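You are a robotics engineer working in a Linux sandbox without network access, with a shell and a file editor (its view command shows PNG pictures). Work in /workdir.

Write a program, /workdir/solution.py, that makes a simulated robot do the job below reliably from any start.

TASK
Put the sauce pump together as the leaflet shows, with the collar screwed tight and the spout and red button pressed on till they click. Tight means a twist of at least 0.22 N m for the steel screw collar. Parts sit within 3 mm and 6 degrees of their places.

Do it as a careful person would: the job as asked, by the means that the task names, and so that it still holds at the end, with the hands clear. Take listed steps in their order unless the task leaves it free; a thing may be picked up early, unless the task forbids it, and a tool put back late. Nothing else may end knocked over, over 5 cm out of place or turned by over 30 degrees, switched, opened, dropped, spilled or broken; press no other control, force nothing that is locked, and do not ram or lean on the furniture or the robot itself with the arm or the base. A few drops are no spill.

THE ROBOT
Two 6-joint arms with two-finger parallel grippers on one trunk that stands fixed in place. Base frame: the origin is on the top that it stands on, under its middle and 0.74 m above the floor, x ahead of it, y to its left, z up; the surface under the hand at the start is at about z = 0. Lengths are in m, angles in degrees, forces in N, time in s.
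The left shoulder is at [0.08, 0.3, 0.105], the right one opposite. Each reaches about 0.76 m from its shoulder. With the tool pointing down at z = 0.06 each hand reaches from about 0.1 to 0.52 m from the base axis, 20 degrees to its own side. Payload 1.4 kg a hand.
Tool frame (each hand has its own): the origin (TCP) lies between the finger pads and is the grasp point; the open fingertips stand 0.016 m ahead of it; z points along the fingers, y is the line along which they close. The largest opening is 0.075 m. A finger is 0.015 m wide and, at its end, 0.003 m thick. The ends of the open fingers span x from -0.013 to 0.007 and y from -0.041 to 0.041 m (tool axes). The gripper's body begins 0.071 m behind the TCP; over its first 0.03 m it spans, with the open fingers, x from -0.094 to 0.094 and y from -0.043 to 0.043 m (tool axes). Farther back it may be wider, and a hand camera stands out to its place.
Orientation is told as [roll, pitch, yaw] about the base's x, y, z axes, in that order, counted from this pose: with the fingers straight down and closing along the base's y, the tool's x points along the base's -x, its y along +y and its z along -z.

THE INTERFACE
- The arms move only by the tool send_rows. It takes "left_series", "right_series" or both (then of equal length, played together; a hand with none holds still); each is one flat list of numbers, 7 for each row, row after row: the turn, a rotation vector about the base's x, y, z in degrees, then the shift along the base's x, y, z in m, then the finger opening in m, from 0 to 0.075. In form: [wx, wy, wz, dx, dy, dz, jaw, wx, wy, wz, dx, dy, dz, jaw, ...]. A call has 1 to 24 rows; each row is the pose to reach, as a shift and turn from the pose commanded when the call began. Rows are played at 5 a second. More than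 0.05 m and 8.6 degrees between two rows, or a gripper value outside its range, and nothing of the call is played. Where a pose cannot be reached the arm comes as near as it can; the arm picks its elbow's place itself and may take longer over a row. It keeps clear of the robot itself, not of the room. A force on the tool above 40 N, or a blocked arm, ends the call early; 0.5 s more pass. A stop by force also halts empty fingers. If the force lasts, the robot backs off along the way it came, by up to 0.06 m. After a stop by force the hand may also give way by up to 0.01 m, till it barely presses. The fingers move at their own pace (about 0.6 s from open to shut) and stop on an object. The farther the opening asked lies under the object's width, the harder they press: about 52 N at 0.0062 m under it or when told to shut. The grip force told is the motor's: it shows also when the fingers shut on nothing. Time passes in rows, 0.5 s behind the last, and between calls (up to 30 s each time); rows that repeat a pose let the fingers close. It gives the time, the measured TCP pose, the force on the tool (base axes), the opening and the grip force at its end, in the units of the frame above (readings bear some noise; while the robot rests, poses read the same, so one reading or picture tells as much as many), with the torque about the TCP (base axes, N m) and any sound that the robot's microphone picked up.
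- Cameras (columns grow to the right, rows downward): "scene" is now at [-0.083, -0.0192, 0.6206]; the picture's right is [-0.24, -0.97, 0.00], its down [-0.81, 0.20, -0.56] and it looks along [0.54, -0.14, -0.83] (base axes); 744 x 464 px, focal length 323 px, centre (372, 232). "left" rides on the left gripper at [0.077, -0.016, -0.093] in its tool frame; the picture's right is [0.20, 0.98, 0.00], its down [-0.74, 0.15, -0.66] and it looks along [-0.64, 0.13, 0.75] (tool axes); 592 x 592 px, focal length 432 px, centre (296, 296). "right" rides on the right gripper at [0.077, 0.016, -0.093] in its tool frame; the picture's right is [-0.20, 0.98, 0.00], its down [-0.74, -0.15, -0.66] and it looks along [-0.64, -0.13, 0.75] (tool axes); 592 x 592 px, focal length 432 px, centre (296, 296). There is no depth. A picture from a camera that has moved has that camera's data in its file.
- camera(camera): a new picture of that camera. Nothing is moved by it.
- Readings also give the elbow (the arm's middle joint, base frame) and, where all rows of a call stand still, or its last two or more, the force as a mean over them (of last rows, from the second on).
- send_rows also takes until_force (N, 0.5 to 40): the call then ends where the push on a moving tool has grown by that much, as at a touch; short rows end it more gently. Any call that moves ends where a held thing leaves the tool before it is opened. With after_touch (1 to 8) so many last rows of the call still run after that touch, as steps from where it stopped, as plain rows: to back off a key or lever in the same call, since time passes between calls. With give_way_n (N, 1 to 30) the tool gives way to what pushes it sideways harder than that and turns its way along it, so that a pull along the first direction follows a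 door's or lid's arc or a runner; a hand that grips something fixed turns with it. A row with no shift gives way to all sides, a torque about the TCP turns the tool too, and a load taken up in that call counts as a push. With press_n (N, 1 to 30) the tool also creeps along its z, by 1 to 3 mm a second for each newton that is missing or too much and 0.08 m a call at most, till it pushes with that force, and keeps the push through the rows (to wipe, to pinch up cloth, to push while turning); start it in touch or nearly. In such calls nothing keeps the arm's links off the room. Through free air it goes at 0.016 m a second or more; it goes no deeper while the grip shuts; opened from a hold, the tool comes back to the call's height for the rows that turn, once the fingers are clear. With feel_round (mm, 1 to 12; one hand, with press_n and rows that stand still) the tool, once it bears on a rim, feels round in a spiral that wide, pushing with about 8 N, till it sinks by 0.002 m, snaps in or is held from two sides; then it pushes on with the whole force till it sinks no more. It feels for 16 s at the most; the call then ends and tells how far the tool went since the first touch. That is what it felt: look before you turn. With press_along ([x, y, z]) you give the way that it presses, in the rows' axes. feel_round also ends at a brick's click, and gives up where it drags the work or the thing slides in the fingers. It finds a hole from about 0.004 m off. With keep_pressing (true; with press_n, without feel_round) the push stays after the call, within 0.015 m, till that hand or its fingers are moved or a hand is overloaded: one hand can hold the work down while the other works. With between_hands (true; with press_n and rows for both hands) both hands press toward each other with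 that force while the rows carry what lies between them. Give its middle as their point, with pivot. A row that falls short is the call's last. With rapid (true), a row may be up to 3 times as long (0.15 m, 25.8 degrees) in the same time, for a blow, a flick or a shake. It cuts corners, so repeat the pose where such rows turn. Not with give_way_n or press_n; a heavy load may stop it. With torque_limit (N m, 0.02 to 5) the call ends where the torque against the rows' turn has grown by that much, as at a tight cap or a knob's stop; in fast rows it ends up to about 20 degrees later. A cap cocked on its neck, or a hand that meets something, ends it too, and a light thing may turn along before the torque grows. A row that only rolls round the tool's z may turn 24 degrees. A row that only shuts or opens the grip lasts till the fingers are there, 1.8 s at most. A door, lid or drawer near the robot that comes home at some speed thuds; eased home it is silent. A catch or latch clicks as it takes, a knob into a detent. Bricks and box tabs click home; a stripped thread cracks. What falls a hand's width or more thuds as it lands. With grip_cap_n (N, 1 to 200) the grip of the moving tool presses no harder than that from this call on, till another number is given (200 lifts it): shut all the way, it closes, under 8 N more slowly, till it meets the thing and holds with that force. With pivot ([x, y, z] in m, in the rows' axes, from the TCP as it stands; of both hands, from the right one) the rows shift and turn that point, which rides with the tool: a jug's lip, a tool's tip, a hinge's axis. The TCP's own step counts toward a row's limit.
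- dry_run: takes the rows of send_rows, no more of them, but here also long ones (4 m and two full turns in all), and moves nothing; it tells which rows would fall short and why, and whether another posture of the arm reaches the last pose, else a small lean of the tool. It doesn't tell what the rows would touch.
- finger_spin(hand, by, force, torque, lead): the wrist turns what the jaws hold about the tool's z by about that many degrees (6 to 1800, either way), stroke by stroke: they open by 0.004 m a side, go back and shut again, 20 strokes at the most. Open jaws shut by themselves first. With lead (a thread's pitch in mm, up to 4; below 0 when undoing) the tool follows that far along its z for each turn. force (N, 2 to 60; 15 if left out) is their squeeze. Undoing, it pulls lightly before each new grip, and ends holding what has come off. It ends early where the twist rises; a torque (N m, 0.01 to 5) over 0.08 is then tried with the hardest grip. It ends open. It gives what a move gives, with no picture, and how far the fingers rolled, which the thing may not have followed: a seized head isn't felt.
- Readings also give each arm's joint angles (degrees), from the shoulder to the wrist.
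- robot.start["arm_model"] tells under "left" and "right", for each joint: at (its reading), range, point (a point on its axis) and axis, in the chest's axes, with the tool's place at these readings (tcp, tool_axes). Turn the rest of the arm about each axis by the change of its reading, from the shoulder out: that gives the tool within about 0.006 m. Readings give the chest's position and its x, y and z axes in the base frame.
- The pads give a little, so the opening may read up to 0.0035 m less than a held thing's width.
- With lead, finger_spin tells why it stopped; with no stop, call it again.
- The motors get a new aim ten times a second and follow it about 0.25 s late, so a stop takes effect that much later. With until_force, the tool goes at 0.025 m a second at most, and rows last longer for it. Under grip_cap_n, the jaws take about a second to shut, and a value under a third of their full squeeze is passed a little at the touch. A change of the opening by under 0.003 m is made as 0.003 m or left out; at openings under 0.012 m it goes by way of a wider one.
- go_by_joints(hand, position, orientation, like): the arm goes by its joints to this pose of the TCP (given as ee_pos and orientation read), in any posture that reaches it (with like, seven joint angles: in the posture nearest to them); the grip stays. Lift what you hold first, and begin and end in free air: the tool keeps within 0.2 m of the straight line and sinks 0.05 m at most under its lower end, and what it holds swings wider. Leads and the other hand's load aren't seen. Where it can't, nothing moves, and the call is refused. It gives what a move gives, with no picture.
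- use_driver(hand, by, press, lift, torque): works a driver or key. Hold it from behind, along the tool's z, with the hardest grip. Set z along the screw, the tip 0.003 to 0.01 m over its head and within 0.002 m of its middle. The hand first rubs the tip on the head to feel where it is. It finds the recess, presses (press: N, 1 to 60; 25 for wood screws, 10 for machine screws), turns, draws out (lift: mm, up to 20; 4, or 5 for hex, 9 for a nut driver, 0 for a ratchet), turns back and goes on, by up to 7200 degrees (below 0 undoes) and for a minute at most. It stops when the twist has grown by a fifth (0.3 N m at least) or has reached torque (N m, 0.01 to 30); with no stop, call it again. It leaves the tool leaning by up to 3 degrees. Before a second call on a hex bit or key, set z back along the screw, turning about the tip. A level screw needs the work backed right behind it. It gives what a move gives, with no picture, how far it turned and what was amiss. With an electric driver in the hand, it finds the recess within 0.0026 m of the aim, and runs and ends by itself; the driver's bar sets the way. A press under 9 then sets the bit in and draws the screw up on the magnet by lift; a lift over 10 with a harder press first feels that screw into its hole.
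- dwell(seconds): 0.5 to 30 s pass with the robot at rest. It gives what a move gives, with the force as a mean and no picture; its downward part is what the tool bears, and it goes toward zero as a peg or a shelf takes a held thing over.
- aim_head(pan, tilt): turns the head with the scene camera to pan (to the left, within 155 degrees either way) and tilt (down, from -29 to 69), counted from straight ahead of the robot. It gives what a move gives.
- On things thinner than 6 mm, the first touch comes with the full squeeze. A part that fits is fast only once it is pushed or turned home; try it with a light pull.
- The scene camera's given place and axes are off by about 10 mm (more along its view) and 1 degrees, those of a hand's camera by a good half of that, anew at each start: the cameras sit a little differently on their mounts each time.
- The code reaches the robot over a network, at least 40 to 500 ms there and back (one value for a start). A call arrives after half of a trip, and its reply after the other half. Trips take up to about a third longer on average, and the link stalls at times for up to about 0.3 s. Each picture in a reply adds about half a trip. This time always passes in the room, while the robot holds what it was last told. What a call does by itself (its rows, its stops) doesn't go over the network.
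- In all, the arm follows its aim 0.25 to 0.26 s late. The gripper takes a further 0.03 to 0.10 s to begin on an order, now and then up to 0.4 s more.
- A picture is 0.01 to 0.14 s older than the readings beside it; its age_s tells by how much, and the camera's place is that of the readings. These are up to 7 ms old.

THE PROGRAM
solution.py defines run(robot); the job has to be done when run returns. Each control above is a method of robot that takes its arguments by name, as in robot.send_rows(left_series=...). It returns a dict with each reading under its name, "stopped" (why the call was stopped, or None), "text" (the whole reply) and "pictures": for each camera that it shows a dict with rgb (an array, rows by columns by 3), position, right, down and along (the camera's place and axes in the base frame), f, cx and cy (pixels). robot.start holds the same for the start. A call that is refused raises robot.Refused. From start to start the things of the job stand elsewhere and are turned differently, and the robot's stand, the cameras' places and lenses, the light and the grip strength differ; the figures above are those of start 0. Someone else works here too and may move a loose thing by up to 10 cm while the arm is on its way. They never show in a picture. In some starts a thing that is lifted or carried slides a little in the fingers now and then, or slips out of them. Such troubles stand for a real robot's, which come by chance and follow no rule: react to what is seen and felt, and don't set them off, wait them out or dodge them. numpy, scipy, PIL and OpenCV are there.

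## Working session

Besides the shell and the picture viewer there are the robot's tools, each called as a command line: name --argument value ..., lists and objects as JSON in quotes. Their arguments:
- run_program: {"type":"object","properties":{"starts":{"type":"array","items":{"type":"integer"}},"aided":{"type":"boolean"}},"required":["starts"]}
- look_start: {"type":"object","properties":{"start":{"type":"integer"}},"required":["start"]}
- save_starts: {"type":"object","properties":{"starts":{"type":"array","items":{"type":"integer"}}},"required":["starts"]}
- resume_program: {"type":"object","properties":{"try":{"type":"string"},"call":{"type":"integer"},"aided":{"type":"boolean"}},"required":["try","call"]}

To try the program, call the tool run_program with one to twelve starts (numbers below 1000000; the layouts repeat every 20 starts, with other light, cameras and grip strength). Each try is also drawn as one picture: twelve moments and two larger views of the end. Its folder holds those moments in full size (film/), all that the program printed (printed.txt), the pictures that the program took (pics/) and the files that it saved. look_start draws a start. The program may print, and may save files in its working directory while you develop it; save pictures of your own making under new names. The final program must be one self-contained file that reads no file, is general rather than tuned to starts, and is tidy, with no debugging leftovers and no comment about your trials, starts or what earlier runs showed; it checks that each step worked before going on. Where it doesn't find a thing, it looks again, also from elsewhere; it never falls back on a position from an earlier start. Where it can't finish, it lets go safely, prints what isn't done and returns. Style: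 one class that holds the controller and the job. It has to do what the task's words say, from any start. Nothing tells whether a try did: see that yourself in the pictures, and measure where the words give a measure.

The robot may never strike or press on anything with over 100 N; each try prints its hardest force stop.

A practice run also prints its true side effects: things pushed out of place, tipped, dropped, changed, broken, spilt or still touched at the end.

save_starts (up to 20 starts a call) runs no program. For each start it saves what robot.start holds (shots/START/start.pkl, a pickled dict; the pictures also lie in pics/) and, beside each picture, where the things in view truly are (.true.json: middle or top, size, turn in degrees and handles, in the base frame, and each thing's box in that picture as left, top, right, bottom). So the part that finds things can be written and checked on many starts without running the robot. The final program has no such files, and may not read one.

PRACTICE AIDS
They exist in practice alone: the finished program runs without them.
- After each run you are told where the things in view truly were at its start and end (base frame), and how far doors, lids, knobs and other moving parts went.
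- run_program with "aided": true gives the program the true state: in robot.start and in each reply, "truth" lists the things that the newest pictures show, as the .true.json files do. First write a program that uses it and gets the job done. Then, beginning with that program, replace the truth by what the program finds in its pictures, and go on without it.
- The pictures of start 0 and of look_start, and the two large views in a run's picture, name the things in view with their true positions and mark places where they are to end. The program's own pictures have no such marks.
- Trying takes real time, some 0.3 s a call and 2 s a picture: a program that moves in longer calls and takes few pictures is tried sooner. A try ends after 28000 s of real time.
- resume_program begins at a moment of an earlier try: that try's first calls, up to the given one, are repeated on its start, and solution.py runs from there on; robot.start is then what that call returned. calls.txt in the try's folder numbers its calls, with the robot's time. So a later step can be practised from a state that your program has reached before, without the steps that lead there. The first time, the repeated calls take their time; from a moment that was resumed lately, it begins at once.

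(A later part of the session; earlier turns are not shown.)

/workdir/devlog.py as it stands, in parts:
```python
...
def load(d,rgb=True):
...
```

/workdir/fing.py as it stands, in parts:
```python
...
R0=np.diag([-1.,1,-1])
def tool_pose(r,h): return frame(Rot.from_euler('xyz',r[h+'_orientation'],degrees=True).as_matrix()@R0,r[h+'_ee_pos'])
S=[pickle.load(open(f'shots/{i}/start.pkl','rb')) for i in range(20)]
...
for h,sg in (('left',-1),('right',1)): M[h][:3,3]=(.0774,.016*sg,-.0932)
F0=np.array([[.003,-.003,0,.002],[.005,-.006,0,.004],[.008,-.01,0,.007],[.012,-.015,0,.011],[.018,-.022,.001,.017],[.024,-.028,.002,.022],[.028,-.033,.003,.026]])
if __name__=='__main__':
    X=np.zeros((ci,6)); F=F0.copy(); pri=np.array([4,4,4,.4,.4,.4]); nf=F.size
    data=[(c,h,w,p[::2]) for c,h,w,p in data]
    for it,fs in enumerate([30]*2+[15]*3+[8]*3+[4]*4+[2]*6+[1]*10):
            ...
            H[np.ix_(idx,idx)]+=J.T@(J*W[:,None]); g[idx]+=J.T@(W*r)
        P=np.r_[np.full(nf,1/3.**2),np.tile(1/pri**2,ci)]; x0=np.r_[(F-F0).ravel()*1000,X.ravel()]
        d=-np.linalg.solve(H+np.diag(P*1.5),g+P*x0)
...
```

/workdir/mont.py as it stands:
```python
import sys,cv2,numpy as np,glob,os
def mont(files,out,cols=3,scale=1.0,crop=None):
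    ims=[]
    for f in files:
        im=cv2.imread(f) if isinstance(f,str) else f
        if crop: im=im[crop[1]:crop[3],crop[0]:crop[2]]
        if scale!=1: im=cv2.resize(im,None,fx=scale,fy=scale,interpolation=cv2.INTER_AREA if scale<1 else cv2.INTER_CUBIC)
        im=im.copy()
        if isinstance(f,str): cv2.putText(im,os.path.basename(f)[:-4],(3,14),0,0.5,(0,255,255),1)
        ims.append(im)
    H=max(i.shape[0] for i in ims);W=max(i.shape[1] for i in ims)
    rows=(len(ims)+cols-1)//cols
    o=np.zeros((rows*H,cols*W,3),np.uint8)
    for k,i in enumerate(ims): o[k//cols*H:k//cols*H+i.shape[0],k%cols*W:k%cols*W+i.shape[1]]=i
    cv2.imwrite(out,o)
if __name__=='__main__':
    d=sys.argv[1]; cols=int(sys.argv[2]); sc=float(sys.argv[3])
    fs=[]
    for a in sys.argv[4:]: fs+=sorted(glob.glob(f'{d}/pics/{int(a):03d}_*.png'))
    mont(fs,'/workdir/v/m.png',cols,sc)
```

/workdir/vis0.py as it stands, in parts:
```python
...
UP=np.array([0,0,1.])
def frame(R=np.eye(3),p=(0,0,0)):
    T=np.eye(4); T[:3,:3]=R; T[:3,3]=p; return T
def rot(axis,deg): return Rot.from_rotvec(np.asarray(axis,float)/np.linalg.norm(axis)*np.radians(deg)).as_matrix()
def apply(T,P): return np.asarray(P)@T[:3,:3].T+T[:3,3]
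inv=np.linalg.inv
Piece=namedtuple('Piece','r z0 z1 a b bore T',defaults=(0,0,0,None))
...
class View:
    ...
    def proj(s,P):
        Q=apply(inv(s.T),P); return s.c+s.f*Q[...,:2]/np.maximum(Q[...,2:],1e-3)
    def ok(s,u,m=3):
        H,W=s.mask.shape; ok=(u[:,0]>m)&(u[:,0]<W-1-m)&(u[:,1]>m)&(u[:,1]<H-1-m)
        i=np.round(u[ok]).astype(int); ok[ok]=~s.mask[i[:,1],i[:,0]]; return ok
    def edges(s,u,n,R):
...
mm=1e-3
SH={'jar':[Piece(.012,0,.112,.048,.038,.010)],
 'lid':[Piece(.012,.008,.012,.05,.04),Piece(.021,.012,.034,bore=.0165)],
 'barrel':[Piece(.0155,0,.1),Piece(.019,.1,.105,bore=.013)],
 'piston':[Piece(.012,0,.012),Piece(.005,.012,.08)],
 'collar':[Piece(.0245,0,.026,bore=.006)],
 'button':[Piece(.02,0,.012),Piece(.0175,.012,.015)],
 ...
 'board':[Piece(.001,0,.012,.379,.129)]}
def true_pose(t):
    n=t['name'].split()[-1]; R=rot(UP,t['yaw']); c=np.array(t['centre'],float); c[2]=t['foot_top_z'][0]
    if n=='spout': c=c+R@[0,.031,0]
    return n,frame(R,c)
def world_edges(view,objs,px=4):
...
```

```bash
cd /workdir; python3 - <<'E'
s=open('fing.py').read()
s=s.replace("F0=np.array([[.003,-.003,0,.002],[.005,-.006,0,.004],[.008,-.01,0,.007],[.012,-.015,0,.011],[.018,-.022,.001,.017],[.024,-.028,.002,.022],[.028,-.033,.003,.026]])",
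"F0=np.array([[6.5,-4,0,3],[7,-10.4,0,3.9],[7,-20,0,5.9],[7,-30.4,.9,7.9],[7,-43.4,1.7,14.6],[7,-56,2.5,20.5],[7,-68,3,23.5]])/1000")
s=s.replace("data=[(c,h,w,p[::2]) for c,h,w,p in data]","data=[(c,h,w,p[::2]) for k,(c,h,w,p) in enumerate(data) if w>.01 and k not in (31,39,40,44,45)]")
s=s.replace("np.full(nf,1/3.**2)","np.full(nf,1/1.**2)")
open('fing.py','w').write(s)
E
python3 fing.py | tail -24
cat >> vis0.py <<'E'
R0=np.diag([-1.,1,-1])
def tool_pose(r,h): return frame(Rot.from_euler('xyz',r[h+'_orientation'],degrees=True).as_matrix()@R0,r[h+'_ee_pos'])
def dark_mask(view):
    g=cv2.GaussianBlur(view.rgb.max(2),(0,0),1); m=(g<110).astype(np.uint8); m[:200]=0
    n,l=cv2.connectedComponents(cv2.morphologyEx(m,cv2.MORPH_OPEN,np.ones((3,3)))); k=np.unique(l[450:590]); m=np.isin(l,k[k>0]); m[490:]=1
    return cv2.dilate(m.astype(np.uint8),np.ones((9,9)))>0
def nudge(T,x): return T@frame(Rot.from_rotvec(x[3:]).as_matrix(),x[:3])
def normals(view,P,D):
    u=view.proj(P); t=view.proj(P+D*1e-4)-u; t/=np.linalg.norm(t,axis=1)[:,None]+1e-12
    return u,np.c_[t[:,1],-t[:,0]]
def shift_search(view,u,n,R):
    im=cv2.GaussianBlur(view.img,(0,0),1.5); gx=cv2.Sobel(im,cv2.CV_32F,1,0)/8; gy=cv2.Sobel(im,cv2.CV_32F,0,1)/8
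    b=np.round(np.arctan2(n[:,1],n[:,0])/np.pi*8).astype(int)%8; S=np.zeros((2*R+1,)*2); H,W=view.mask.shape; g=np.sqrt((gx**2+gy**2).sum(2))
    for k in range(8):
        a=k*np.pi/8; r=np.linalg.norm(gx*np.cos(a)+gy*np.sin(a),axis=2); r=(r/(g+3))**4; r[view.mask]=.1
        r=np.pad(cv2.GaussianBlur(r,(0,0),2.5),R,constant_values=.1)
        for x,y in np.round(u[b==k]).astype(int):
            if 0<=x<W and 0<=y<H: S+=r[y:y+2*R+1,x:x+2*R+1]
    j=np.unravel_index(S.argmax(),S.shape); return np.array([j[1]-R,j[0]-R])
def fit_cam(view,objs,search=50,Rs=(16,12,8,6,4,3,3)):
    if search:
        P,D,I=world_edges(view,objs,6); u,n=normals(view,P,D); ok=view.ok(u); d=shift_search(view,u[ok],n[ok],search)
        view.T=nudge(view.T,np.array([0,0,0,d[1]/view.f,-d[0]/view.f,0])*.9)
    for R in Rs:
        P,D,I=world_edges(view,objs); u,n=normals(view,P,D); ok=view.ok(u); P=P[ok];u=u[ok];n=n[ok]
        off,st=view.edges(u,n,R); T=view.T; J=[]
        for k in range(6):
            view.T=nudge(T,np.eye(6)[k]*1e-5); J.append(((view.proj(P)-u)*n).sum(1)/1e-5)
        J=np.array(J).T; x=np.zeros(6)
        for _ in range(6):
            W=st/(st+6)/(1+((off-J@x)/(R/4))**2)**2; H=J.T@(J*W[:,None])+np.diag([1/.01**2]*3+[1/.05**2]*3)*R
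            x=np.linalg.solve(H,J.T@(W*off))
        view.T=nudge(T,x)
    return ((np.abs(off-J@x)<1.2)&(st>3)).mean(),len(off),np.sqrt(np.diag(inv(H)))
E
cat > t1.py <<'E'
from vis0 import *; from devlog import *; from mont import mont; import pickle,sys
out=[]; ims=[]
for d in ('runs/003_start10','runs/003_start18','runs/003_start14'):
  L=load(d); objs=dict(true_pose(t) for t in L[0][3]['truth'] if t['name'].split()[-1] in SH and t['tilt']==0)
  for c in ('left','right'):
    ps=[]
    for n,nm,kw,r in L:
        if 't' in r: last=r
        if c in r['pictures']: ps.append((r['pictures'][c],last))
    for k,(p,r) in enumerate(ps[1:19]):
        v=View(rgb(p)); v.mask=dark_mask(v); T0=v.T; q=fit_cam(v,objs)
        out.append(dict(d=d,c=c,k=k,p=p,r=r,T0=T0,T=v.T,q=q,objs=objs))
        E=inv(T0)@v.T
        if d.endswith('10'): print(c,k,round(q[0],2),q[1],((v.T-T0)[:3,3]*1000).round(1),Rot.from_matrix(E[:3,:3]).as_rotvec(degrees=True).round(1))
pickle.dump(out,open('cams.pkl','wb'))
E
time python3 t1.py
```

```text
 [ 1.000e-04 -6.567e-01  7.541e-01 -9.320e-02]
 [ 0.000e+00  0.000e+00  0.000e+00  1.000e+00]] [0.00024862 0.00024114 0.00016404]
[0.1 0.2 0.3 0.1 0.2 0.2 0.3 0.2 0.2 0.2 0.2 0.2 0.1 0.2 0.2 0.2 0.2 0.2
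 0.2 0.3 8.  0.3 0.2 0.1 0.1 0.1 0.1 0.1 0.1 0.3 0.2 0.2 0.2 0.2 0.2 0.2
 0.3 0.1 0.2 0.1 0.1 0.2 0.1 0.2 0.2 0.1 0.2]
[[ 16.    6.3  -4.2   0.3   3.1]
 [  8.    7.2 -10.6   0.    3.9]
 [ -3.    6.9 -20.4   0.3   6. ]
 [-15.    7.6 -31.    1.    8.1]
 [-30.    7.4 -44.1   1.8  14.7]
 [-45.    7.5 -56.    2.4  20.9]
 [-60.    7.6 -68.    3.   26.6]]
[[  4.9   0.4  -2.2  -0.1   0.3   0.8]
 [  5.4  -0.7   1.4   0.5   0.5  -0.1]
 [ -7.3   2.3   4.2   0.4  -0.2   0.3]
 [  3.8   0.9  -1.6   0.3   0.   -0.3]
 [ -9.    6.    9.   -0.3   0.3   0.1]
 [ -3.1   0.5   8.6  -0.4  -0.2  -0.3]
 [ -0.9  -4.2  -1.8   0.   -0.1   0.3]
 [ -0.4   1.7   2.9   0.    0.1   0.3]
 [ -6.4   0.5  -2.6  -0.1   0.    0. ]
 [ -4.6   0.6   1.    0.5   0.    0.2]
 [  4.3   5.3  -3.6  -0.2   0.1  -0.5]
 [  3.5  -0.8 -11.9  -0.1   0.1   0.4]] [-0.6  0.4 -0.4  0.  -0.  -0. ] [ 0.8 -0.9 -0.2 -0.   0.   0. ] [3.9 3.1 4.2 0.2 0.2 0.3]
left 0 0.68 571 [-7.2  2.8 -1. ] [-0.6  0.2  2. ]
left 1 0.69 745 [-3.3  4.8 -2.1] [-0.3  0.4  1.9]
left 2 0.37 573 [-5.7 -0.4 -5.5] [-0.1  1.5  0.5]
left 3 0.76 713 [-0.8  5.2 -0.8] [0.4 0.3 2.1]
left 4 0.72 759 [-2.2  5.5 -3.9] [0.1 0.2 2.3]
left 5 0.84 536 [-4.   4.4 -2.5] [0.3 0.2 2.6]
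left 6 0.74 660 [-1.8  6.2 -5. ] [ 0.3 -0.   2.5]
left 7 0.59 686 [-5.8  4.  -5.6] [-0.3  0.8  2.2]
left 8 0.66 741 [-6.4 -0.1 -2.5] [-0.9  0.1  2.1]
left 9 0.53 589 [-3.5  6.7  0.2] [ 0.5 -0.3  1.1]
left 10 0.71 502 [-8.1 -1.1  2. ] [-0.5  0.1  1.8]
left 11 0.77 210 [-7.9  2.4 -2.2] [-1.2  0.4  2. ]
left 12 0.68 403 [-8.2 -2.8 -0.3] [-0.9 -0.4  1.6]
left 13 0.7 755 [-2.   5.4 -3.8] [0.1 0.3 2.4]
left 14 0.69 769 [-1.6  5.3 -3.8] [0.1 0.2 2.3]
left 15 0.68 769 [-2.6  5.2 -3.4] [0.  0.  2.6]
left 16 0.69 771 [-1.9  5.6 -3.8] [0.1 0.2 2.4]
left 17 0.72 774 [-2.1  5.7 -3.6] [0.  0.1 2.4]
right 0 0.6 343 [-8.1 -1.4 -7.1] [ 1.2 -1.1 -0.9]
right 1 0.7 531 [-0.5 -6.8 -1.3] [ 2.9 -1.  -0.8]
right 2 0.73 437 [-2.1 -6.1 -2.6] [ 1.8 -1.2 -1.5]
right 3 0.69 644 [  2.9 -13.    1.2] [3.3 0.3 1.2]
right 4 0.72 550 [ 1.6 -9.3 -3.6] [ 3.3 -0.8 -0.4]
right 5 0.72 662 [ 1.  -9.7 -3.2] [ 3.4 -0.8 -0.5]
right 6 0.66 692 [ 1.1 -9.9 -5.4] [ 3.3 -0.7 -0.8]
right 7 0.4 415 [  9.6 -10.8  -0.1] [ 5.  -1.8  0.5]
right 8 0.75 536 [-1.9 -4.1 -4.8] [ 0.3 -1.5 -1.4]
right 9 0.75 387 [ 0.1 -5.4  0.2] [ 3.2 -0.7 -0.6]
right 10 0.85 239 [-1.9  0.7  2.1] [ 2.8 -0.5 -0.3]
right 11 0.76 335 [-0.4 -2.   0.8] [2.3 1.1 1.2]
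right 12 0.87 193 [ 1.1  1.6 -0.7] [ 0.7 -1.8 -1.4]
right 13 0.56 564 [ 2.8 -7.7  1.6] [ 4.6 -1.1 -0.2]
right 14 0.51 539 [-0.1 -4.5  3.7] [ 4.7 -1.7 -1.1]
right 15 0.71 565 [ 1.2 -8.9 -0.5] [ 3.7 -1.1 -0.9]
right 16 0.71 564 [ 0.2 -8.2 -0.2] [ 3.8 -1.  -1. ]
right 17 0.5 525 [-1.7 -4.8  4.5] [ 4.5 -1.5 -1.1]
real	0m26.815s
user	0m24.631s
sys	0m2.423s
```

```bash
cd /workdir; cat > t2.py <<'E'
import cv2,numpy as np
from mont import mont
def crop(f,x0,y0,x1,y1,s,g=1.,W=255):
    im=cv2.imread(f)[y0:y1,x0:x1][::-1,::-1].astype(np.float32)
    im=(255*np.clip(im/W,0,1)**g).astype(np.uint8)
    return cv2.resize(im,None,fx=s,fy=s,interpolation=cv2.INTER_CUBIC)
d='runs/002_start10/pics/'
ims=[crop(d+'022_right.png',165,0,525,320,1.6),crop(d+'030_left.png',200,10,400,180,3,.6,140),crop(d+'025_left.png',0,0,150,130,4,.6,120),
crop(d+'034_left.png',230,90,400,250,3.3),crop(d+'032_left.png',225,110,375,245,3.9),crop(d+'020_right.png',240,135,385,265,4),
crop(d+'017_right.png',80,10,460,200,1.55,.6,160),crop(d+'011_right.png',215,150,380,300,3.5),crop(d+'032_left.png',230,390,380,530,3.8)]
mont(ims,'v/m.png',3)
E
python3 t2.py
```

```text
(no output)
```

View /workdir/v/m.png

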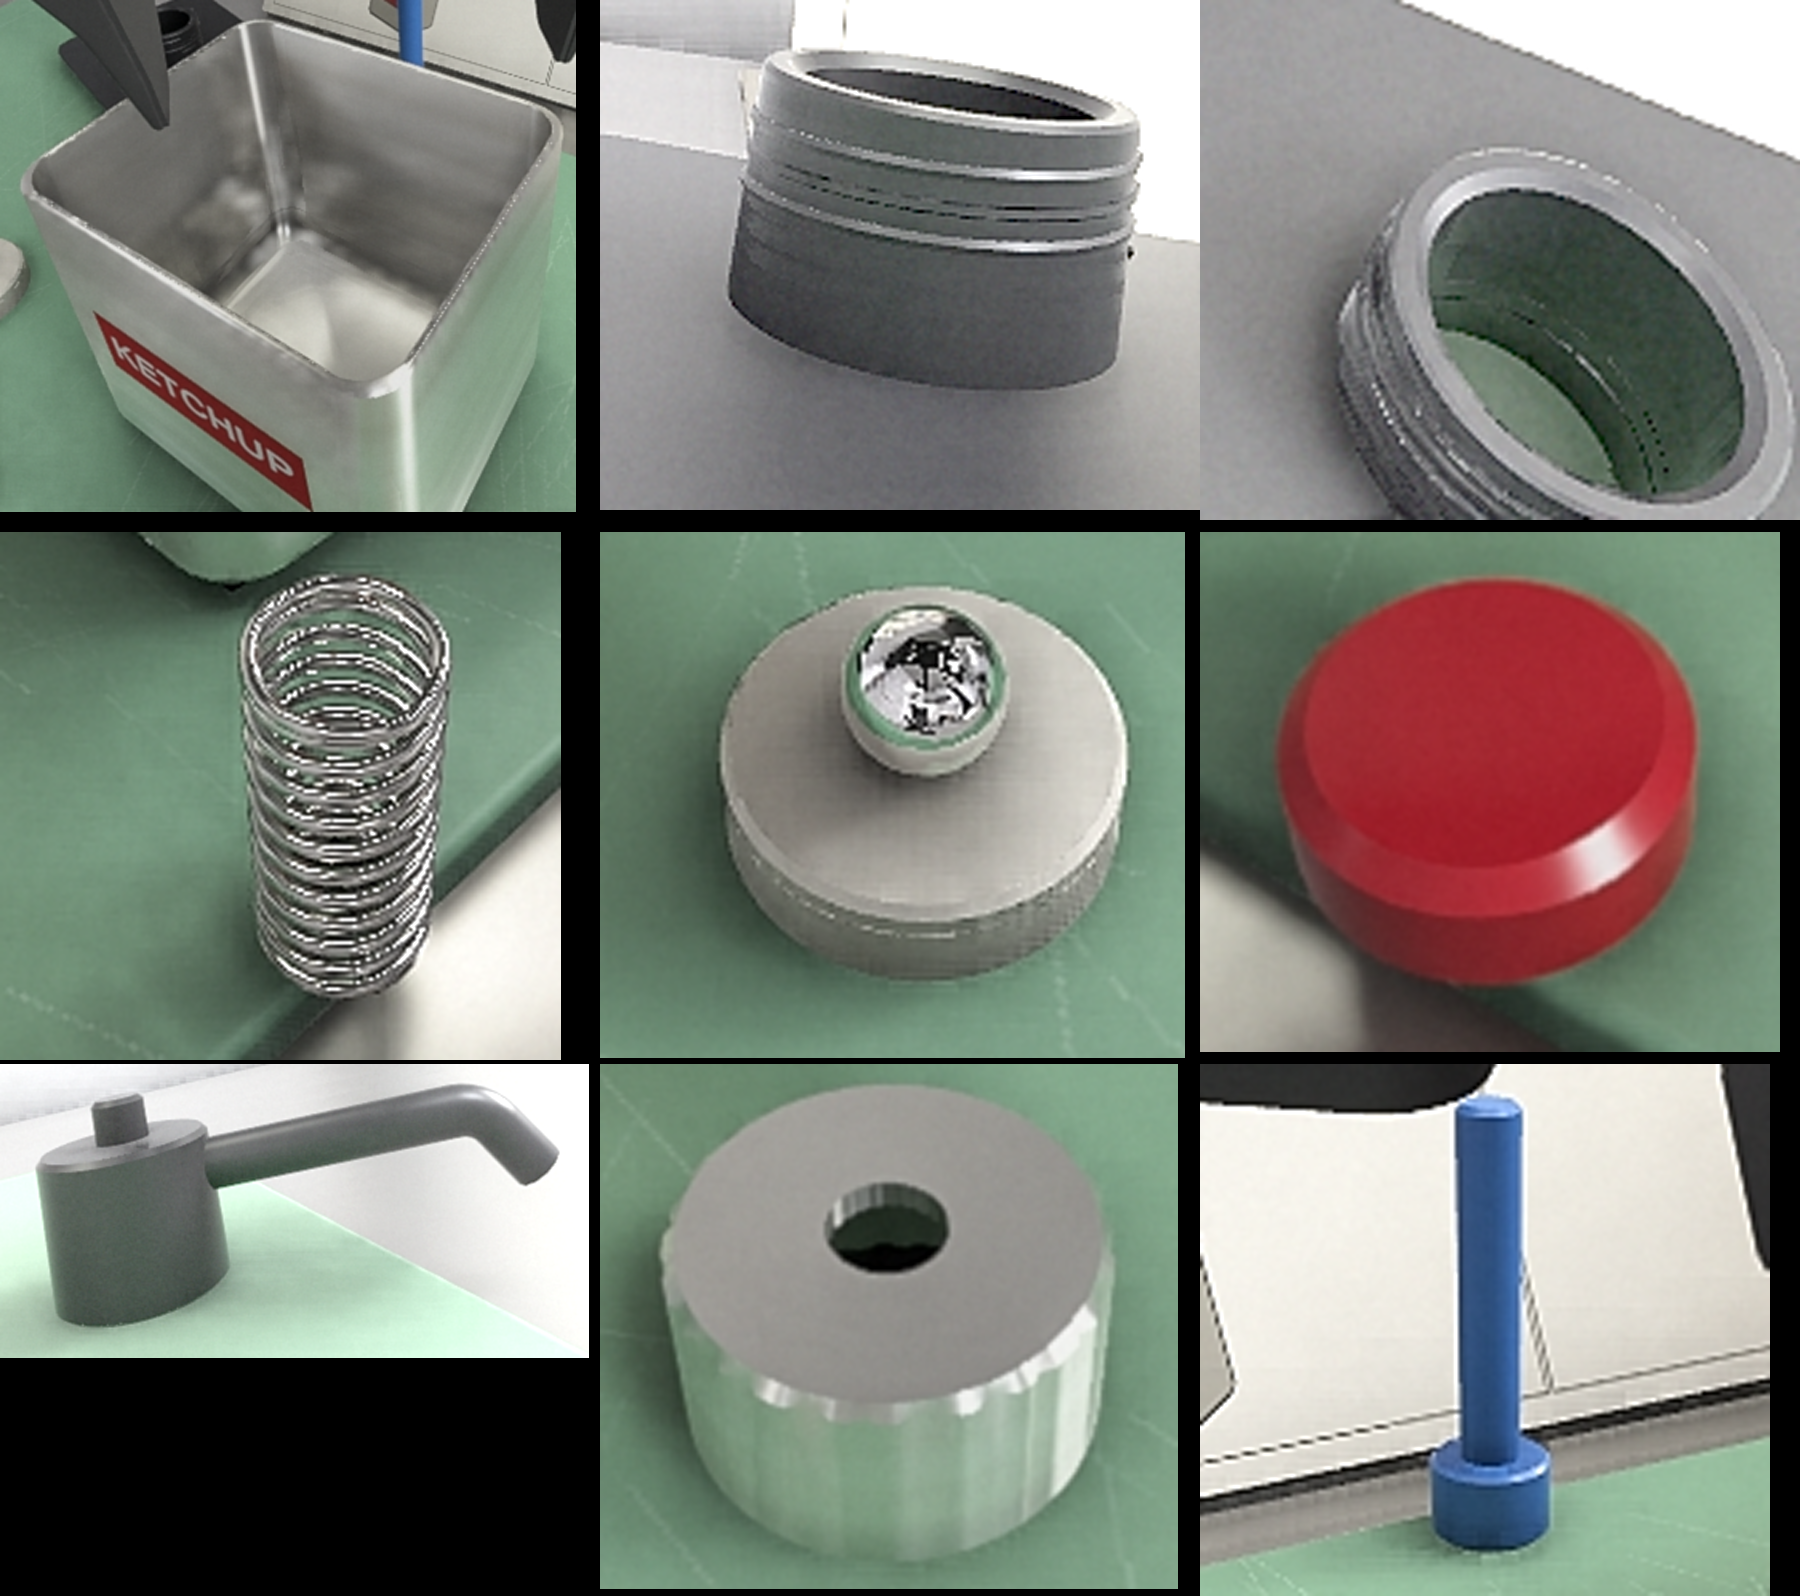

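```bash
cd /workdir; cat > t3.py <<'E'
from vis0 import *; from devlog import *; from mont import mont; import pickle,sys,json,glob
import vis0
out=[o for o in pickle.load(open('cams.pkl','rb')) if o['q'][0]>.58 and o['k']<14]
views=[]
for o in out:
    v=View(rgb(o['p'])); v.mask=dark_mask(v); v.T=o['T']; v.img=v.img.astype(np.float32); v.rgb=None; views.append((v,o['d']))
OB={o['d']:o['objs'] for o in out}
for k in (11,15,20,22,32,34,25):
    f=glob.glob(f'runs/002_start10/pics/{k:03d}_*.png')[0]; p=json.load(open(f[:-3]+'json')); p['file']=f
    v=View(rgb(p)); v.mask=dark_mask(v); ob=dict(OB['runs/003_start10'])
    q=fit_cam(v,ob); print(k,q[:2])
    if q[0]>.5: views.append((v,'runs/003_start10'))
SH.update({'jar':[Piece(.012,0,.112,.048,.038,.0095)],
 'lid':[Piece(.012,.008,.012,.05,.04),Piece(.0205,.012,.034,bore=.0165)],
 'barrel':[Piece(.0155,0,.1),Piece(.019,.1,.105,bore=.013)],
 'piston':[Piece(.012,0,.012),Piece(.006,.012,.08)],
 'collar':[Piece(.0243,0,.025),Piece(.023,.025,.026,bore=.0068)],
 'button':[Piece(.02,0,.012),Piece(.017,.0149,.015)],
 'spout':[Piece(.016,0,.026),Piece(.004,.026,.034)],
 'rest':[Piece(.02,0,.01)]})
keys=[(n,k,f) for n in SH if n not in('spring','board') for k in range(len(SH[n])) for f in ('r','z0','z1','bore','a','b') if getattr(SH[n][k],f) or f=='z0']
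ki={k:i for i,k in enumerate(keys)}; ok_=[(d,n) for d in OB for n in OB[d]]; oi={k:len(keys)+3*i for i,k in enumerate(ok_)}; N=len(keys)+3*len(ok_)
acc=np.zeros(N)
for R in (6,5,4,3,3,3):
    HH=np.zeros((N,N)); gg=np.zeros(N); keep=[]; stat={}
    for v,d in views:
        objs=OB[d]; P,D,I=world_edges(v,objs); u,n=normals(v,P,D); ok=v.ok(u); P=P[ok];u=u[ok];n=n[ok]; I=[i for i,o in zip(I,ok) if o]
        off,st=v.edges(u,n,R); T=v.T; Jc=[]
        for k in range(6):
            v.T=nudge(T,np.eye(6)[k]*1e-5); Jc.append(((v.proj(P)-u)*n).sum(1)/1e-5)
        v.T=T; Jc=np.array(Jc).T
        G=np.array([((v.proj(P+e*1e-5)-u)*n).sum(1)/1e-5 for e in np.eye(3)]).T; J=np.zeros((len(P),N))
        for j,(nm,i) in enumerate(I):
            To=objs[nm]; q=To[:3,:3].T@(P[j]-To[:3,3]); g=To[:3,:3].T@G[j]; o=oi[d,nm]; J[j,o:o+2]=G[j,:2]; J[j,o+2]=g@np.cross(UP,q)*10
            stat.setdefault((nm,i),[]).append((abs(off[j])<1 and st[j]>3))
            if nm=='board': continue
            k,t=divmod(i,10); pc=SH[nm][k]; e=q[:2]-np.clip(q[:2],(-pc.a,-pc.b),(pc.a,pc.b)); e/=np.linalg.norm(e)
            J[j,ki[nm,k,'bore' if t==2 else 'r']]=g[:2]@e
            if t<3: J[j,ki[nm,k,'z0' if t==0 else 'z1']]=g[2]
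            if pc.a: J[j,ki[nm,k,'a']]=g[0]*np.sign(q[0])*(abs(q[0])>pc.a); J[j,ki[nm,k,'b']]=g[1]*np.sign(q[1])*(abs(q[1])>pc.b)
        W=st/(st+6)/(1+(off/(R/4))**2)**2; A=inv(Jc.T@(Jc*W[:,None])+np.diag([1/.01**2]*3+[1/.05**2]*3)); B=Jc.T@(J*W[:,None]); b=Jc.T@(W*off)
        HH+=J.T@(J*W[:,None])-B.T@A@B; gg+=J.T@(W*off)-B.T@A@b; keep.append((A,B,b))
    pr=np.r_[np.full(len(keys),.001),np.full(N-len(keys),.0001)]
    x=np.linalg.solve(HH+np.diag(1/pr**2),gg-acc/pr**2); acc+=x
    for (v,d),(A,B,b) in zip(views,keep): v.T=nudge(v.T,A@(b-B@x))
    for (n,k,f),dx in zip(keys,x): SH[n][k]=SH[n][k]._replace(**{f:getattr(SH[n][k],f)+dx})
    for (d,n),o in oi.items(): T=OB[d][n]; OB[d][n]=frame(rot(UP,np.degrees(x[o+2]*10))@T[:3,:3],T[:3,3]+[x[o],x[o+1],0])
for n in SH:
    for k,pc in enumerate(SH[n]): print(n,k,{f:round(float(getattr(pc,f))*1000,1) for f in ('r','z0','z1','bore','a','b') if getattr(pc,f)},{int(i%10):(round(float(np.mean(s)),2),len(s)) for (m,i),s in sorted(stat.items()) if m==n and i//10==k})
pickle.dump((SH,OB),open('sh.pkl','wb'))
E
time python3 t3.py
```

```text
11 (np.float64(0.7178423236514523), 241)
15 (np.float64(0.8315217391304348), 184)
20 (np.float64(0.6430594900849859), 353)
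22 (np.float64(0.6921606118546845), 523)
32 (np.float64(0.5173611111111112), 288)
34 (np.float64(0.6666666666666666), 237)
25 (np.float64(0.6712962962962963), 432)
jar 0 {'r': 11.5, 'z0': 3.0, 'z1': 113.2, 'bore': 9.2, 'a': 48.3, 'b': 38.2} {0: (0.55, 1187), 1: (0.68, 2841), 2: (0.72, 2690), 3: (0.62, 1843)}
lid 0 {'r': 13.1, 'z0': 10.2, 'z1': 12.4, 'a': 49.0, 'b': 39.0} {0: (0.76, 867), 1: (0.8, 1977)}
lid 1 {'r': 19.7, 'z0': 13.8, 'z1': 34.6, 'bore': 15.5} {0: (0.72, 284), 1: (0.58, 603), 2: (0.7, 476), 3: (0.5, 181)}
barrel 0 {'r': 15.1, 'z0': 3.0, 'z1': 100.0} {0: (0.83, 234), 3: (0.99, 744)}
barrel 1 {'r': 19.1, 'z0': 98.8, 'z1': 105.9, 'bore': 12.3} {0: (0.81, 206), 1: (0.73, 368), 2: (0.59, 219), 3: (0.91, 33)}
piston 0 {'r': 11.9, 'z0': 2.2, 'z1': 15.4} {0: (0.85, 233), 1: (0.77, 377), 3: (0.81, 151)}
piston 1 {'r': 5.8, 'z0': 12.0, 'z1': 80.4} {1: (0.71, 257), 3: (0.9, 879)}
collar 0 {'r': 24.5, 'z0': 1.7, 'z1': 25.9} {0: (0.77, 503), 1: (0.75, 1019), 3: (0.94, 336)}
collar 1 {'r': 23.0, 'z0': 25.0, 'z1': 27.6, 'bore': 6.3} {1: (0.78, 1008), 2: (0.85, 274), 3: (0.67, 6)}
button 0 {'r': 20.0, 'z0': 1.8, 'z1': 12.5} {0: (0.92, 180), 1: (0.88, 398), 3: (0.91, 58)}
button 1 {'r': 17.1, 'z0': 15.9, 'z1': 15.9} {0: (0.83, 351), 1: (0.83, 352)}
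spout 0 {'r': 15.8, 'z0': 1.8, 'z1': 26.6} {0: (0.85, 207), 1: (0.82, 363), 3: (0.78, 185)}
spout 1 {'r': 4.6, 'z0': 27.2, 'z1': 34.4} {0: (0.84, 96), 1: (0.56, 149), 3: (0.69, 45)}
rest 0 {'r': 19.9, 'z0': 1.1, 'z1': 11.2} {0: (0.81, 313), 1: (0.88, 670), 3: (0.72, 100)}
spring 0 {'r': 12.0, 'z1': 55.0} {}
board 0 {'r': 1.0, 'z1': 12.0, 'a': 379.0, 'b': 129.0} {1: (0.89, 3806)}
real	0m12.643s
user	0m21.429s
sys	0m0.438s
```

```bash
cd /workdir; python3 - <<'E'
s=open('vis0.py').read()
i=s.index("SH={'jar'"); j=s.index("def true_pose")
s=s[:i]+'''SH={'jar':[Piece(.012,.002,.112,.048,.038,.0095)],
 'lid':[Piece(.014,.0092,.0118,.048,.038),Piece(.0197,.012,.0338,bore=.0155)],
 'barrel':[Piece(.015,.0015,.099),Piece(.019,.0985,.105,bore=.0124)],
 'piston':[Piece(.0119,.001,.0145),Piece(.0058,.0145,.0795)],
 'collar':[Piece(.0245,.0007,.0248),Piece(.023,.0259,.026,bore=.0064)],
 'button':[Piece(.02,.0008,.012),Piece(.017,.0149,.015)],
 'spout':[Piece(.016,.0008,.0257),Piece(.0045,.026,.0337)],
 'rest':[Piece(.02,.0005,.0103)],
 'spring':[Piece(.012,0,.055)],
 'board':[Piece(.001,0,.0114,.379,.129)]}
'''+s[j:]
open('vis0.py','w').write(s)
E
cat > t4.py <<'E'
from vis0 import *; from devlog import *; import pickle; from kin import Arm,IDX
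from scipy.optimize import least_squares
out=pickle.load(open('cams.pkl','rb')); _,OB=pickle.load(open('sh.pkl','rb'))
for o in out:
    best=None
    for T in [o['T']]+[o['T0']@inv(p['T0'])@p['T'] for p in out if p['d']==o['d'] and p['c']==o['c'] and p['k'] in (4,5,15)]:
        v=View(rgb(o['p'])); v.mask=dark_mask(v); v.T=T; q=fit_cam(v,OB[o['d']],0,(8,6,4,3,3))
        if best is None or q[0]>best[1][0]: best=(v.T,q)
        if q[0]>.72: break
    o['T'],o['q']=best
pickle.dump(out,open('cams2.pkl','wb'))
E
cat > t5.py <<'E'
from vis0 import *; from devlog import *; import pickle; from kin import Arm,IDX
from scipy.optimize import least_squares
np.set_printoptions(suppress=True,linewidth=170,precision=2)
out=pickle.load(open('cams2.pkl','rb')); Z,F,X,M=pickle.load(open('fing.pkl','rb')); ci=0
for d in ('runs/003_start10','runs/003_start18','runs/003_start14'):
  st=load(d,False)[0][3]
  for c in ('left','right'):
    A=Arm(st['arm_model'][c]); O=[o for o in out if o['d']==d and o['c']==c and o['q'][0]>.62 and o['q'][1]>300]
    mount=frame(M[c][:3,:3]@Rot.from_rotvec(X[ci,3:],degrees=True).as_matrix(),M[c][:3,3]+X[ci,:3]/1000); ci+=1
    def err(x,o):
        q=np.array(o['r'][c+'_joint angles'])[IDX]; p,R,pts,ax=A.fk(q,True)
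        tau=np.array([np.cross(p-pts[i],[0,0,-1])@ax[i] for i in range(6)])
        p2,R2=A.fk(q+x[:6]+tau*x[12:18]); T=frame(R2,p2)@inv(frame(R,p))@o['T0']@inv(M[c])@mount
        T=nudge(T,np.r_[x[6:9]/1000,np.radians(x[9:12])]); E=inv(T)@o['T']
        pt=np.array([0,0,.18])
        return np.r_[(apply(E,pt)-pt)*1000,Rot.from_matrix(E[:3,:3]).as_rotvec(degrees=True)*2]
    print(d,c,len(O))
    for name,pr in (('none',[1e-4]*18),('toolside',[1e-4]*6+[10]*3+[5]*3+[1e-4]*6),('joints',[3]*6+[1e-4]*12),('joints+sag',[3]*6+[1e-4]*6+[5]*6),('all',[3]*6+[3]*3+[2]*3+[5]*6)):
        pr=np.array(pr); r=least_squares(lambda y:np.r_[np.concatenate([err(y*pr,o) for o in O]),y*.7],np.zeros(18),loss='soft_l1'); x=r.x*pr
        e=np.array([err(x,o) for o in O])/[1,1,1,2,2,2]
        print('  ',name,'rms',np.sqrt((e**2).mean(0)),'x',x[pr>.01].round(1))
    if d.endswith('18'): print(np.c_[[o['k'] for o in O],e].round(1).T)
E
python3 t4.py; python3 t5.py
```

```text
runs/003_start10 left 17
   none rms [1.12 2.75 1.37 0.36 0.35 1.48] x []
   toolside rms [0.71 1.57 0.53 0.31 0.26 0.32] x [ 1.6 -1.9  1.2  0.2 -0.2  1.5]
   joints rms [0.66 1.17 0.63 0.17 0.28 0.33] x [ 0.4  0.3  0.3  0.   0.8 -0.9]
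   joints+sag rms [0.64 0.94 0.56 0.12 0.27 0.31] x [ 0.4  0.2 -0.8 -0.   0.8 -0.9  0.   0.2  3.9 -1.3 -2.1 -0. ]
   all rms [0.61 0.93 0.52 0.11 0.26 0.29] x [ 0.2 -0.1 -1.   0.2  0.4 -0.7 -0.2 -1.   1.5  0.   0.1  0.5  0.   0.7  4.2 -0.2 -0.6  0. ]
runs/003_start10 right 16
   none rms [8.73 7.12 3.   2.49 1.31 0.78] x []
   toolside rms [3.78 3.66 2.86 0.84 0.65 0.68] x [-5.1  0.7 -0.3  2.6 -1.2 -0.4]
   joints rms [2.55 2.08 2.17 0.43 0.17 0.17] x [-1.   1.5 -0.9  2.3  0.4 -0.5]
   joints+sag rms [2.46 1.56 1.99 0.3  0.18 0.18] x [-1.   1.6 -1.5  2.1  0.4 -0.5 -0.  -0.6  2.1  3.8 18.6  0. ]
   all rms [2.44 1.54 1.97 0.3  0.17 0.17] x [-1.   1.1 -1.2  1.9  0.3 -0.3  0.1  1.3  1.3  0.1  0.1 -0.2  0.  -0.3  2.8  3.8 12.3  0. ]
runs/003_start18 left 2
   none rms [24.72 17.74  0.8   8.17  1.69  0.73] x []
   toolside rms [2.33 0.46 0.   0.18 0.18 0.08] x [19.   7.8  1.1  8.1  1.7 -0.7]
   joints rms [5.61 2.79 1.93 0.55 0.22 0.06] x [-3.4  4.8 -3.8  6.8 -0.9 -1.8]
   joints+sag rms [5.66 0.78 0.19 0.47 0.17 0.09] x [ -3.4   8.5  -3.2   7.2  -0.9  -1.8  -0.  -10.4  -5.9  -1.5   0.1  -0. ]
   all rms [2.77 0.09 0.14 0.14 0.17 0.11] x [-0.3  2.5 -1.4  2.6  2.8 -3.2  7.4  3.6  1.5  6.2  0.9 -5.   0.  -2.7 -2.2 -0.9  0.1 -0. ]
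[[ 1.   9. ]
 [ 3.7 -1.2]
 [ 0.1  0.1]
 [ 0.2 -0.1]
 [ 0.2  0. ]
 [ 0.1 -0.2]
 [-0.1  0.1]]
runs/003_start18 right 16
   none rms [2.31 1.   2.   0.63 1.57 2.12] x []
   toolside rms [1.24 0.93 0.54 0.4  0.22 0.3 ] x [ 7.  -1.7 -1.9 -0.5 -1.6  2.1]
   joints rms [0.78 0.98 0.43 0.37 0.16 0.27] x [ 0.3 -0.7  0.7 -0.5  0.   2.9]
   joints+sag rms [0.8  0.83 0.36 0.3  0.16 0.25] x [ 0.3 -1.6  1.1 -0.6  0.   2.9 -0.   2.7 -1.   2.4  0.4  0. ]
   all rms [0.81 0.8  0.39 0.23 0.16 0.25] x [ 0.2 -1.8  1.4 -0.8 -0.3  2.6  0.9  0.2 -0.4 -0.1 -0.3 -0.   0.   3.1 -1.5  2.6  1.1  0. ]
[[ 0.   1.   2.   3.   4.   5.   6.   7.   8.  11.  12.  13.  14.  15.  16.  17. ]
 [-2.1  1.1  0.1  0.1 -0.4  0.6  0.4  0.1  0.2 -0.9 -0.7 -0.5 -0.3 -0.3  1.2  1. ]
 [ 0.8 -0.1 -0.9  0.3 -0.2 -0.   0.3 -1.5 -0.8 -0.1  2.3  0.1  0.4  0.3 -0.2 -0.2]
 [-0.1 -0.   0.2  0.3 -0.3 -0.1 -0.3  0.7  0.  -0.8  0.7  0.1  0.4 -0.2 -0.4 -0.2]
 [-0.2  0.2  0.   0.2  0.  -0.1 -0.  -0.1 -0.1 -0.7  0.4 -0.   0.   0.1  0.1  0. ]
 [ 0.2 -0.1  0.2 -0.1 -0.1  0.   0.1 -0.1 -0.   0.3  0.2 -0.2 -0.2 -0.2 -0.  -0. ]
 [ 0.6 -0.   0.1  0.2 -0.  -0.2 -0.3 -0.1 -0.   0.4  0.4 -0.1 -0.1 -0.1 -0.2 -0.2]]
runs/003_start14 left 11
   none rms [10.83 12.37  7.51  5.28  1.41  2.33] x []
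   toolside rms [3.33 5.27 2.8  0.85 1.27 1.42] x [-13.3  -4.3  -6.5  -5.3   0.6  -1.7]
   joints rms [2.5  1.61 2.94 0.34 0.54 0.29] x [ 2.4 -4.7  3.8 -4.6  1.7  3.9]
   joints+sag rms [2.47 1.34 2.91 0.38 0.55 0.3 ] x [ 2.4 -5.   5.2 -4.6  1.7  3.9 -0.   1.2 -5.5  7.  -7.7 -0. ]
   all rms [2.4  0.98 2.63 0.36 0.55 0.26] x [  2.1  -4.3   5.5  -4.5   1.1   3.3  -0.7  -2.1  -4.   -0.6   0.5  -0.    0.    2.5 -10.1   9.2  -1.9  -0. ]
runs/003_start14 right 12
   none rms [7.13 5.48 3.81 2.22 2.38 2.47] x []
   toolside rms [3.95 1.16 0.95 0.62 0.61 0.8 ] x [15.1 -1.2 -3.2 -2.2 -2.4  2.3]
   joints rms [1.69 1.11 1.69 0.73 0.31 0.44] x [ 1.7 -1.7  1.  -1.4  1.3  4.8]
   joints+sag rms [1.84 0.95 1.2  0.63 0.35 0.43] x [ 1.7 -3.9  0.7 -1.3  1.3  4.9 -0.   6.6  1.5 -5.   0.8  0. ]
   all rms [1.99 0.9  1.14 0.63 0.31 0.42] x [ 1.5 -3.5  1.1 -1.5  1.2  4.5  1.3  0.6 -1.4 -0.2 -0.1  0.2 -0.   6.2  0.6 -4.5  0.1  0. ]
```

```bash
cd /workdir; cat > t4.py <<'E'
from vis0 import *; from devlog import *; import pickle
out=pickle.load(open('cams2.pkl','rb')); _,OB=pickle.load(open('sh.pkl','rb')); Z,F,X,M=pickle.load(open('fing.pkl','rb'))
for rep in range(2):
  for o in out:
    if o['q'][0]>.72: continue
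    good=sorted([p for p in out if p['d']==o['d'] and p['c']==o['c'] and p['q'][0]>.66],key=lambda p:np.linalg.norm(p['T0']-o['T0']))[:3]
    for T,s in [(o['T0']@inv(p['T0'])@p['T'],25) for p in good]+[(o['T0'],90)]:
        v=View(rgb(o['p'])); v.mask=dark_mask(v); v.T=T; q=fit_cam(v,OB[o['d']],s,(16,12,8,8,6,4,3,3))
        if q[0]>o['q'][0]: o['T'],o['q']=v.T,q
        if q[0]>.72: break
pickle.dump(out,open('cams2.pkl','wb'))
E
python3 t4.py; cat > t6.py <<'E'
from vis0 import *; from devlog import *; import pickle; from kin import Arm,IDX
np.set_printoptions(suppress=True,linewidth=170,precision=1)
out=pickle.load(open('cams2.pkl','rb')); Z,F,X,M=pickle.load(open('fing.pkl','rb')); ci=0
for d in ('runs/003_start10','runs/003_start18','runs/003_start14'):
  for c in ('left','right'):
    mount=frame(M[c][:3,:3]@Rot.from_rotvec(X[ci,3:],degrees=True).as_matrix(),M[c][:3,3]+X[ci,:3]/1000); ci+=1
    if ci not in (2,3,5): continue
    print(d,c)
    for o in out:
      if o['d']==d and o['c']==c and o['q'][0]>.62:
        Tr=o['T0']@inv(M[c]); Tt=o['T']@inv(mount); w=Rot.from_matrix(Tt[:3,:3]@Tr[:3,:3].T).as_rotvec(degrees=True)
        print('%2d %.2f %d'%(o['k'],*o['q'][:2]),np.array(o['r'][c+'_joint angles'])[IDX].round(0).astype(int),'dp',(Tt-Tr)[:3,3]*1000,'w',w,'wtool',Tr[:3,:3].T@w)
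E
python3 t6.py
```

```text
runs/003_start10 right
 0 0.78 432 [20  8 81 83 90  0] dp [-1.4 -4.  -3.4] w [-1.3  1.5 -0.7] wtool [0.8 1.8 0.5]
 1 0.84 582 [45  6 82 83 90  0] dp [ 1.8 -7.7 -1.9] w [-2.3  1.5 -0.7] wtool [0.7 2.7 0.6]
 2 0.79 519 [44  3 85 82 96 33] dp [ 1.4 -7.7 -2.5] w [-2.2  1.5 -0.5] wtool [2.  1.9 0.1]
 3 0.73 653 [ 46   3  86  81  84 -33] dp [  1.9 -13.   -0.2] w [-2.5  1.7 -0.6] wtool [-1.1  2.8  0.9]
 4 0.80 551 [52 11 78 72 90  2] dp [ 4.1 -8.8 -6.3] w [-2.5  1.8 -0.8] wtool [0.4 3.1 0.7]
 5 0.89 656 [52  6 71 73 91  2] dp [ 2.6 -8.4 -6.5] w [-2.7  1.6 -0.7] wtool [0.8 3.1 0.4]
 6 0.80 690 [52 -3 97 52 91  2] dp [ 3.3 -8.4 -7.8] w [-2.7  1.6 -0.6] wtool [0.7 3.1 0.2]
 7 0.79 427 [ 63   9  79  74 101  32] dp [ 4.9 -9.9 -5.3] w [-3.   0.9 -0.8] wtool [ 2.3  2.3 -0. ]
 8 0.80 601 [42 -3 94 86 95 62] dp [ 2.1 -8.3 -2.7] w [-2.3  1.3 -0.6] wtool [2.7 0.5 0.3]
 9 0.85 422 [34 20 67 80 90 -1] dp [ 0.9 -5.4 -2.3] w [-2.1  2.  -0.6] wtool [0.7 2.8 0.4]
10 0.80 337 [ 4 12 77 80 90  3] dp [-1.2 -0.4 -0.7] w [-0.3  2.1 -0.3] wtool [0.3 2.1 0.3]
11 0.78 415 [ -1  -2  96  83  86 -51] dp [-0.6  1.2 -1.5] w [ 0.1  2.2 -0.5] wtool [-1.7  1.3  0.6]
12 0.84 283 [16  0 94 84 94 66] dp [ 0.9 -3.9 -0.7] w [-1.2  2.6 -0.8] wtool [2.8 0.7 0.5]
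13 0.76 540 [50  7 82 71 90  0] dp [ 3.8 -8.8 -6. ] w [-2.5  1.9 -0.9] wtool [0.5 3.1 0.8]
14 0.77 526 [50  8 82 71 90  0] dp [ 4.  -8.7 -6.2] w [-2.6  1.8 -0.9] wtool [0.5 3.1 0.7]
15 0.85 562 [50  8 81 71 90  0] dp [ 3.1 -9.2 -4.4] w [-2.7  1.4 -0.8] wtool [0.8 3.  0.5]
16 0.86 564 [50  8 82 71 90  0] dp [ 1.9 -8.3 -4.5] w [-2.7  1.5 -0.6] wtool [0.8 3.  0.3]
17 0.83 532 [50  8 82 70 90  0] dp [ 2.2 -8.1 -4.6] w [-2.7  1.5 -0.6] wtool [0.8 3.  0.4]
runs/003_start18 left
 0 0.79 303 [20  8 80 83 90  0] dp [ 1.5 12.1 -4.3] w [1.9 7.7 2. ] wtool [ 0.5  7.9 -2.1]
 1 0.75 540 [45  7 82 83 90  0] dp [ 8.9 23.6 -6.1] w [5.1 6.7 1.7] wtool [ 0.8  8.4 -1.8]
 2 0.78 334 [44  3 86 82 96 33] dp [ 6.9 23.2 -7.5] w [5.1 6.8 1.5] wtool [-4.   7.6 -0.7]
 4 0.77 635 [52 11 76 72 91  2] dp [ 11.8  28.1 -13.4] w [6.1 6.3 1.3] wtool [ 0.4  8.8 -1.6]
 5 0.83 671 [52  6 71 73 91  2] dp [ 12.1  26.5 -19.2] w [6.3 6.3 1.1] wtool [ 0.1  8.9 -1.3]
 6 0.73 652 [52 -3 97 52 92  2] dp [ 12.6  26.8 -22.6] w [6.2 6.4 0.8] wtool [ 0.3  8.9 -1.1]
 8 0.88 389 [42 -3 94 84 94 62] dp [ 8.7 21.3 -6.5] w [5.1 6.5 1.9] wtool [-7.2  4.4 -1.2]
 9 0.75 483 [34 20 68 80 90 -1] dp [ 2.9 20.9 -7.6] w [3.6 7.2 1.3] wtool [ 0.9  8.  -1.5]
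12 0.82 391 [17  0 94 84 94 67] dp [ 2.2 10.6 -4. ] w [1.5 7.9 1.9] wtool [-7.1  3.9 -1.3]
13 0.78 638 [49  8 81 71 90  0] dp [ 10.4  27.3 -13.2] w [5.9 6.5 1.4] wtool [ 0.5  8.7 -1.7]
14 0.79 635 [50  8 81 71 90  0] dp [ 10.9  27.5 -13.4] w [5.9 6.5 1.4] wtool [ 0.6  8.7 -1.7]
15 0.81 641 [50  7 82 71 90  0] dp [  9.7  26.7 -13. ] w [5.9 6.5 1.2] wtool [ 0.7  8.7 -1.5]
16 0.75 643 [50  7 82 71 90  0] dp [ 10.5  27.6 -13.1] w [5.9 6.4 1.3] wtool [ 0.6  8.6 -1.6]
17 0.79 624 [50  8 82 71 90  0] dp [ 10.3  27.3 -13.3] w [5.9 6.4 1.3] wtool [ 0.6  8.7 -1.6]
runs/003_start14 left
 0 0.73 317 [20  7 80 84 90  0] dp [-2.9 -4.7  5.1] w [-0.6 -5.8  2. ] wtool [-1.7 -5.6 -1.7]
 1 0.81 458 [45  6 82 84 90  0] dp [ -7.4 -10.4   4.2] w [-3.5 -4.6  1.8] wtool [-1.1 -5.7 -1.6]
 2 0.78 520 [44  3 85 82 96 33] dp [ -6.1 -11.1   5.7] w [-3.4 -4.6  1.7] wtool [ 2.1 -5.1 -2.2]
 3 0.83 700 [ 46   3  86  81  84 -33] dp [ -7.8 -10.7   6.3] w [-3.2 -4.2  2. ] wtool [-3.9 -3.9 -1.3]
 4 0.72 333 [52 11 77 72 90  2] dp [-8.9 -7.   8.8] w [-5.3 -3.3  1.1] wtool [ 0.5 -6.2 -1.3]
 5 0.92 267 [52  7 71 72 91  2] dp [-12.   -6.7  17.2] w [-4.1 -2.8  2.1] wtool [-0.6 -4.9 -2.1]
 6 0.85 339 [52 -2 97 51 91  2] dp [-12.4  -5.8  16.8] w [-4.4 -2.7  2. ] wtool [-0.6 -5.1 -2.1]
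 8 0.87 383 [43 -4 95 86 95 62] dp [ -5.4 -10.5   2.6] w [-2.7 -5.4  1.6] wtool [ 4.2 -4.1 -2. ]
 9 0.83 173 [34 20 68 81 90 -1] dp [-11.4  -6.1  10.7] w [-2.8 -5.7  1.5] wtool [-1.2 -6.3 -1.3]
10 0.92 38 [ 4 13 77 80 91  3] dp [-0.5 -4.2  8.5] w [ 1.4 -5.4  2.3] wtool [-1.8 -5.4 -2.1]
11 0.73 161 [ -2  -3  96  83  86 -51] dp [-1.5 -1.2 10.2] w [ 2.5 -4.7  2.7] wtool [-5.5 -1.1 -2.2]
12 0.76 341 [17  0 94 84 94 66] dp [ 0.5 -1.1  4.2] w [-0.4 -5.6  2. ] wtool [ 4.3 -3.3 -2.4]
13 0.72 327 [49  8 81 71 90  0] dp [-8.2 -7.1  9.3] w [-5.  -3.5  1.4] wtool [ 0.1 -6.  -1.5]
14 0.80 330 [50  8 81 71 90  0] dp [-10.4  -6.7  12.3] w [-3.7 -3.5  2.2] wtool [-1.  -5.1 -2. ]
15 0.76 301 [50  7 82 71 90  0] dp [ -7.5 -13.8   5.2] w [-4.8 -3.9  1.2] wtool [-0.3 -6.2 -1.1]
16 0.80 329 [50  8 82 71 90  0] dp [-10.   -7.2  11.7] w [-3.8 -3.5  2.1] wtool [-0.9 -5.2 -1.9]
17 0.81 299 [50  8 82 71 90  0] dp [-8.5 -9.1  8.2] w [-4.7 -3.6  1.6] wtool [-0.4 -5.9 -1.6]
```

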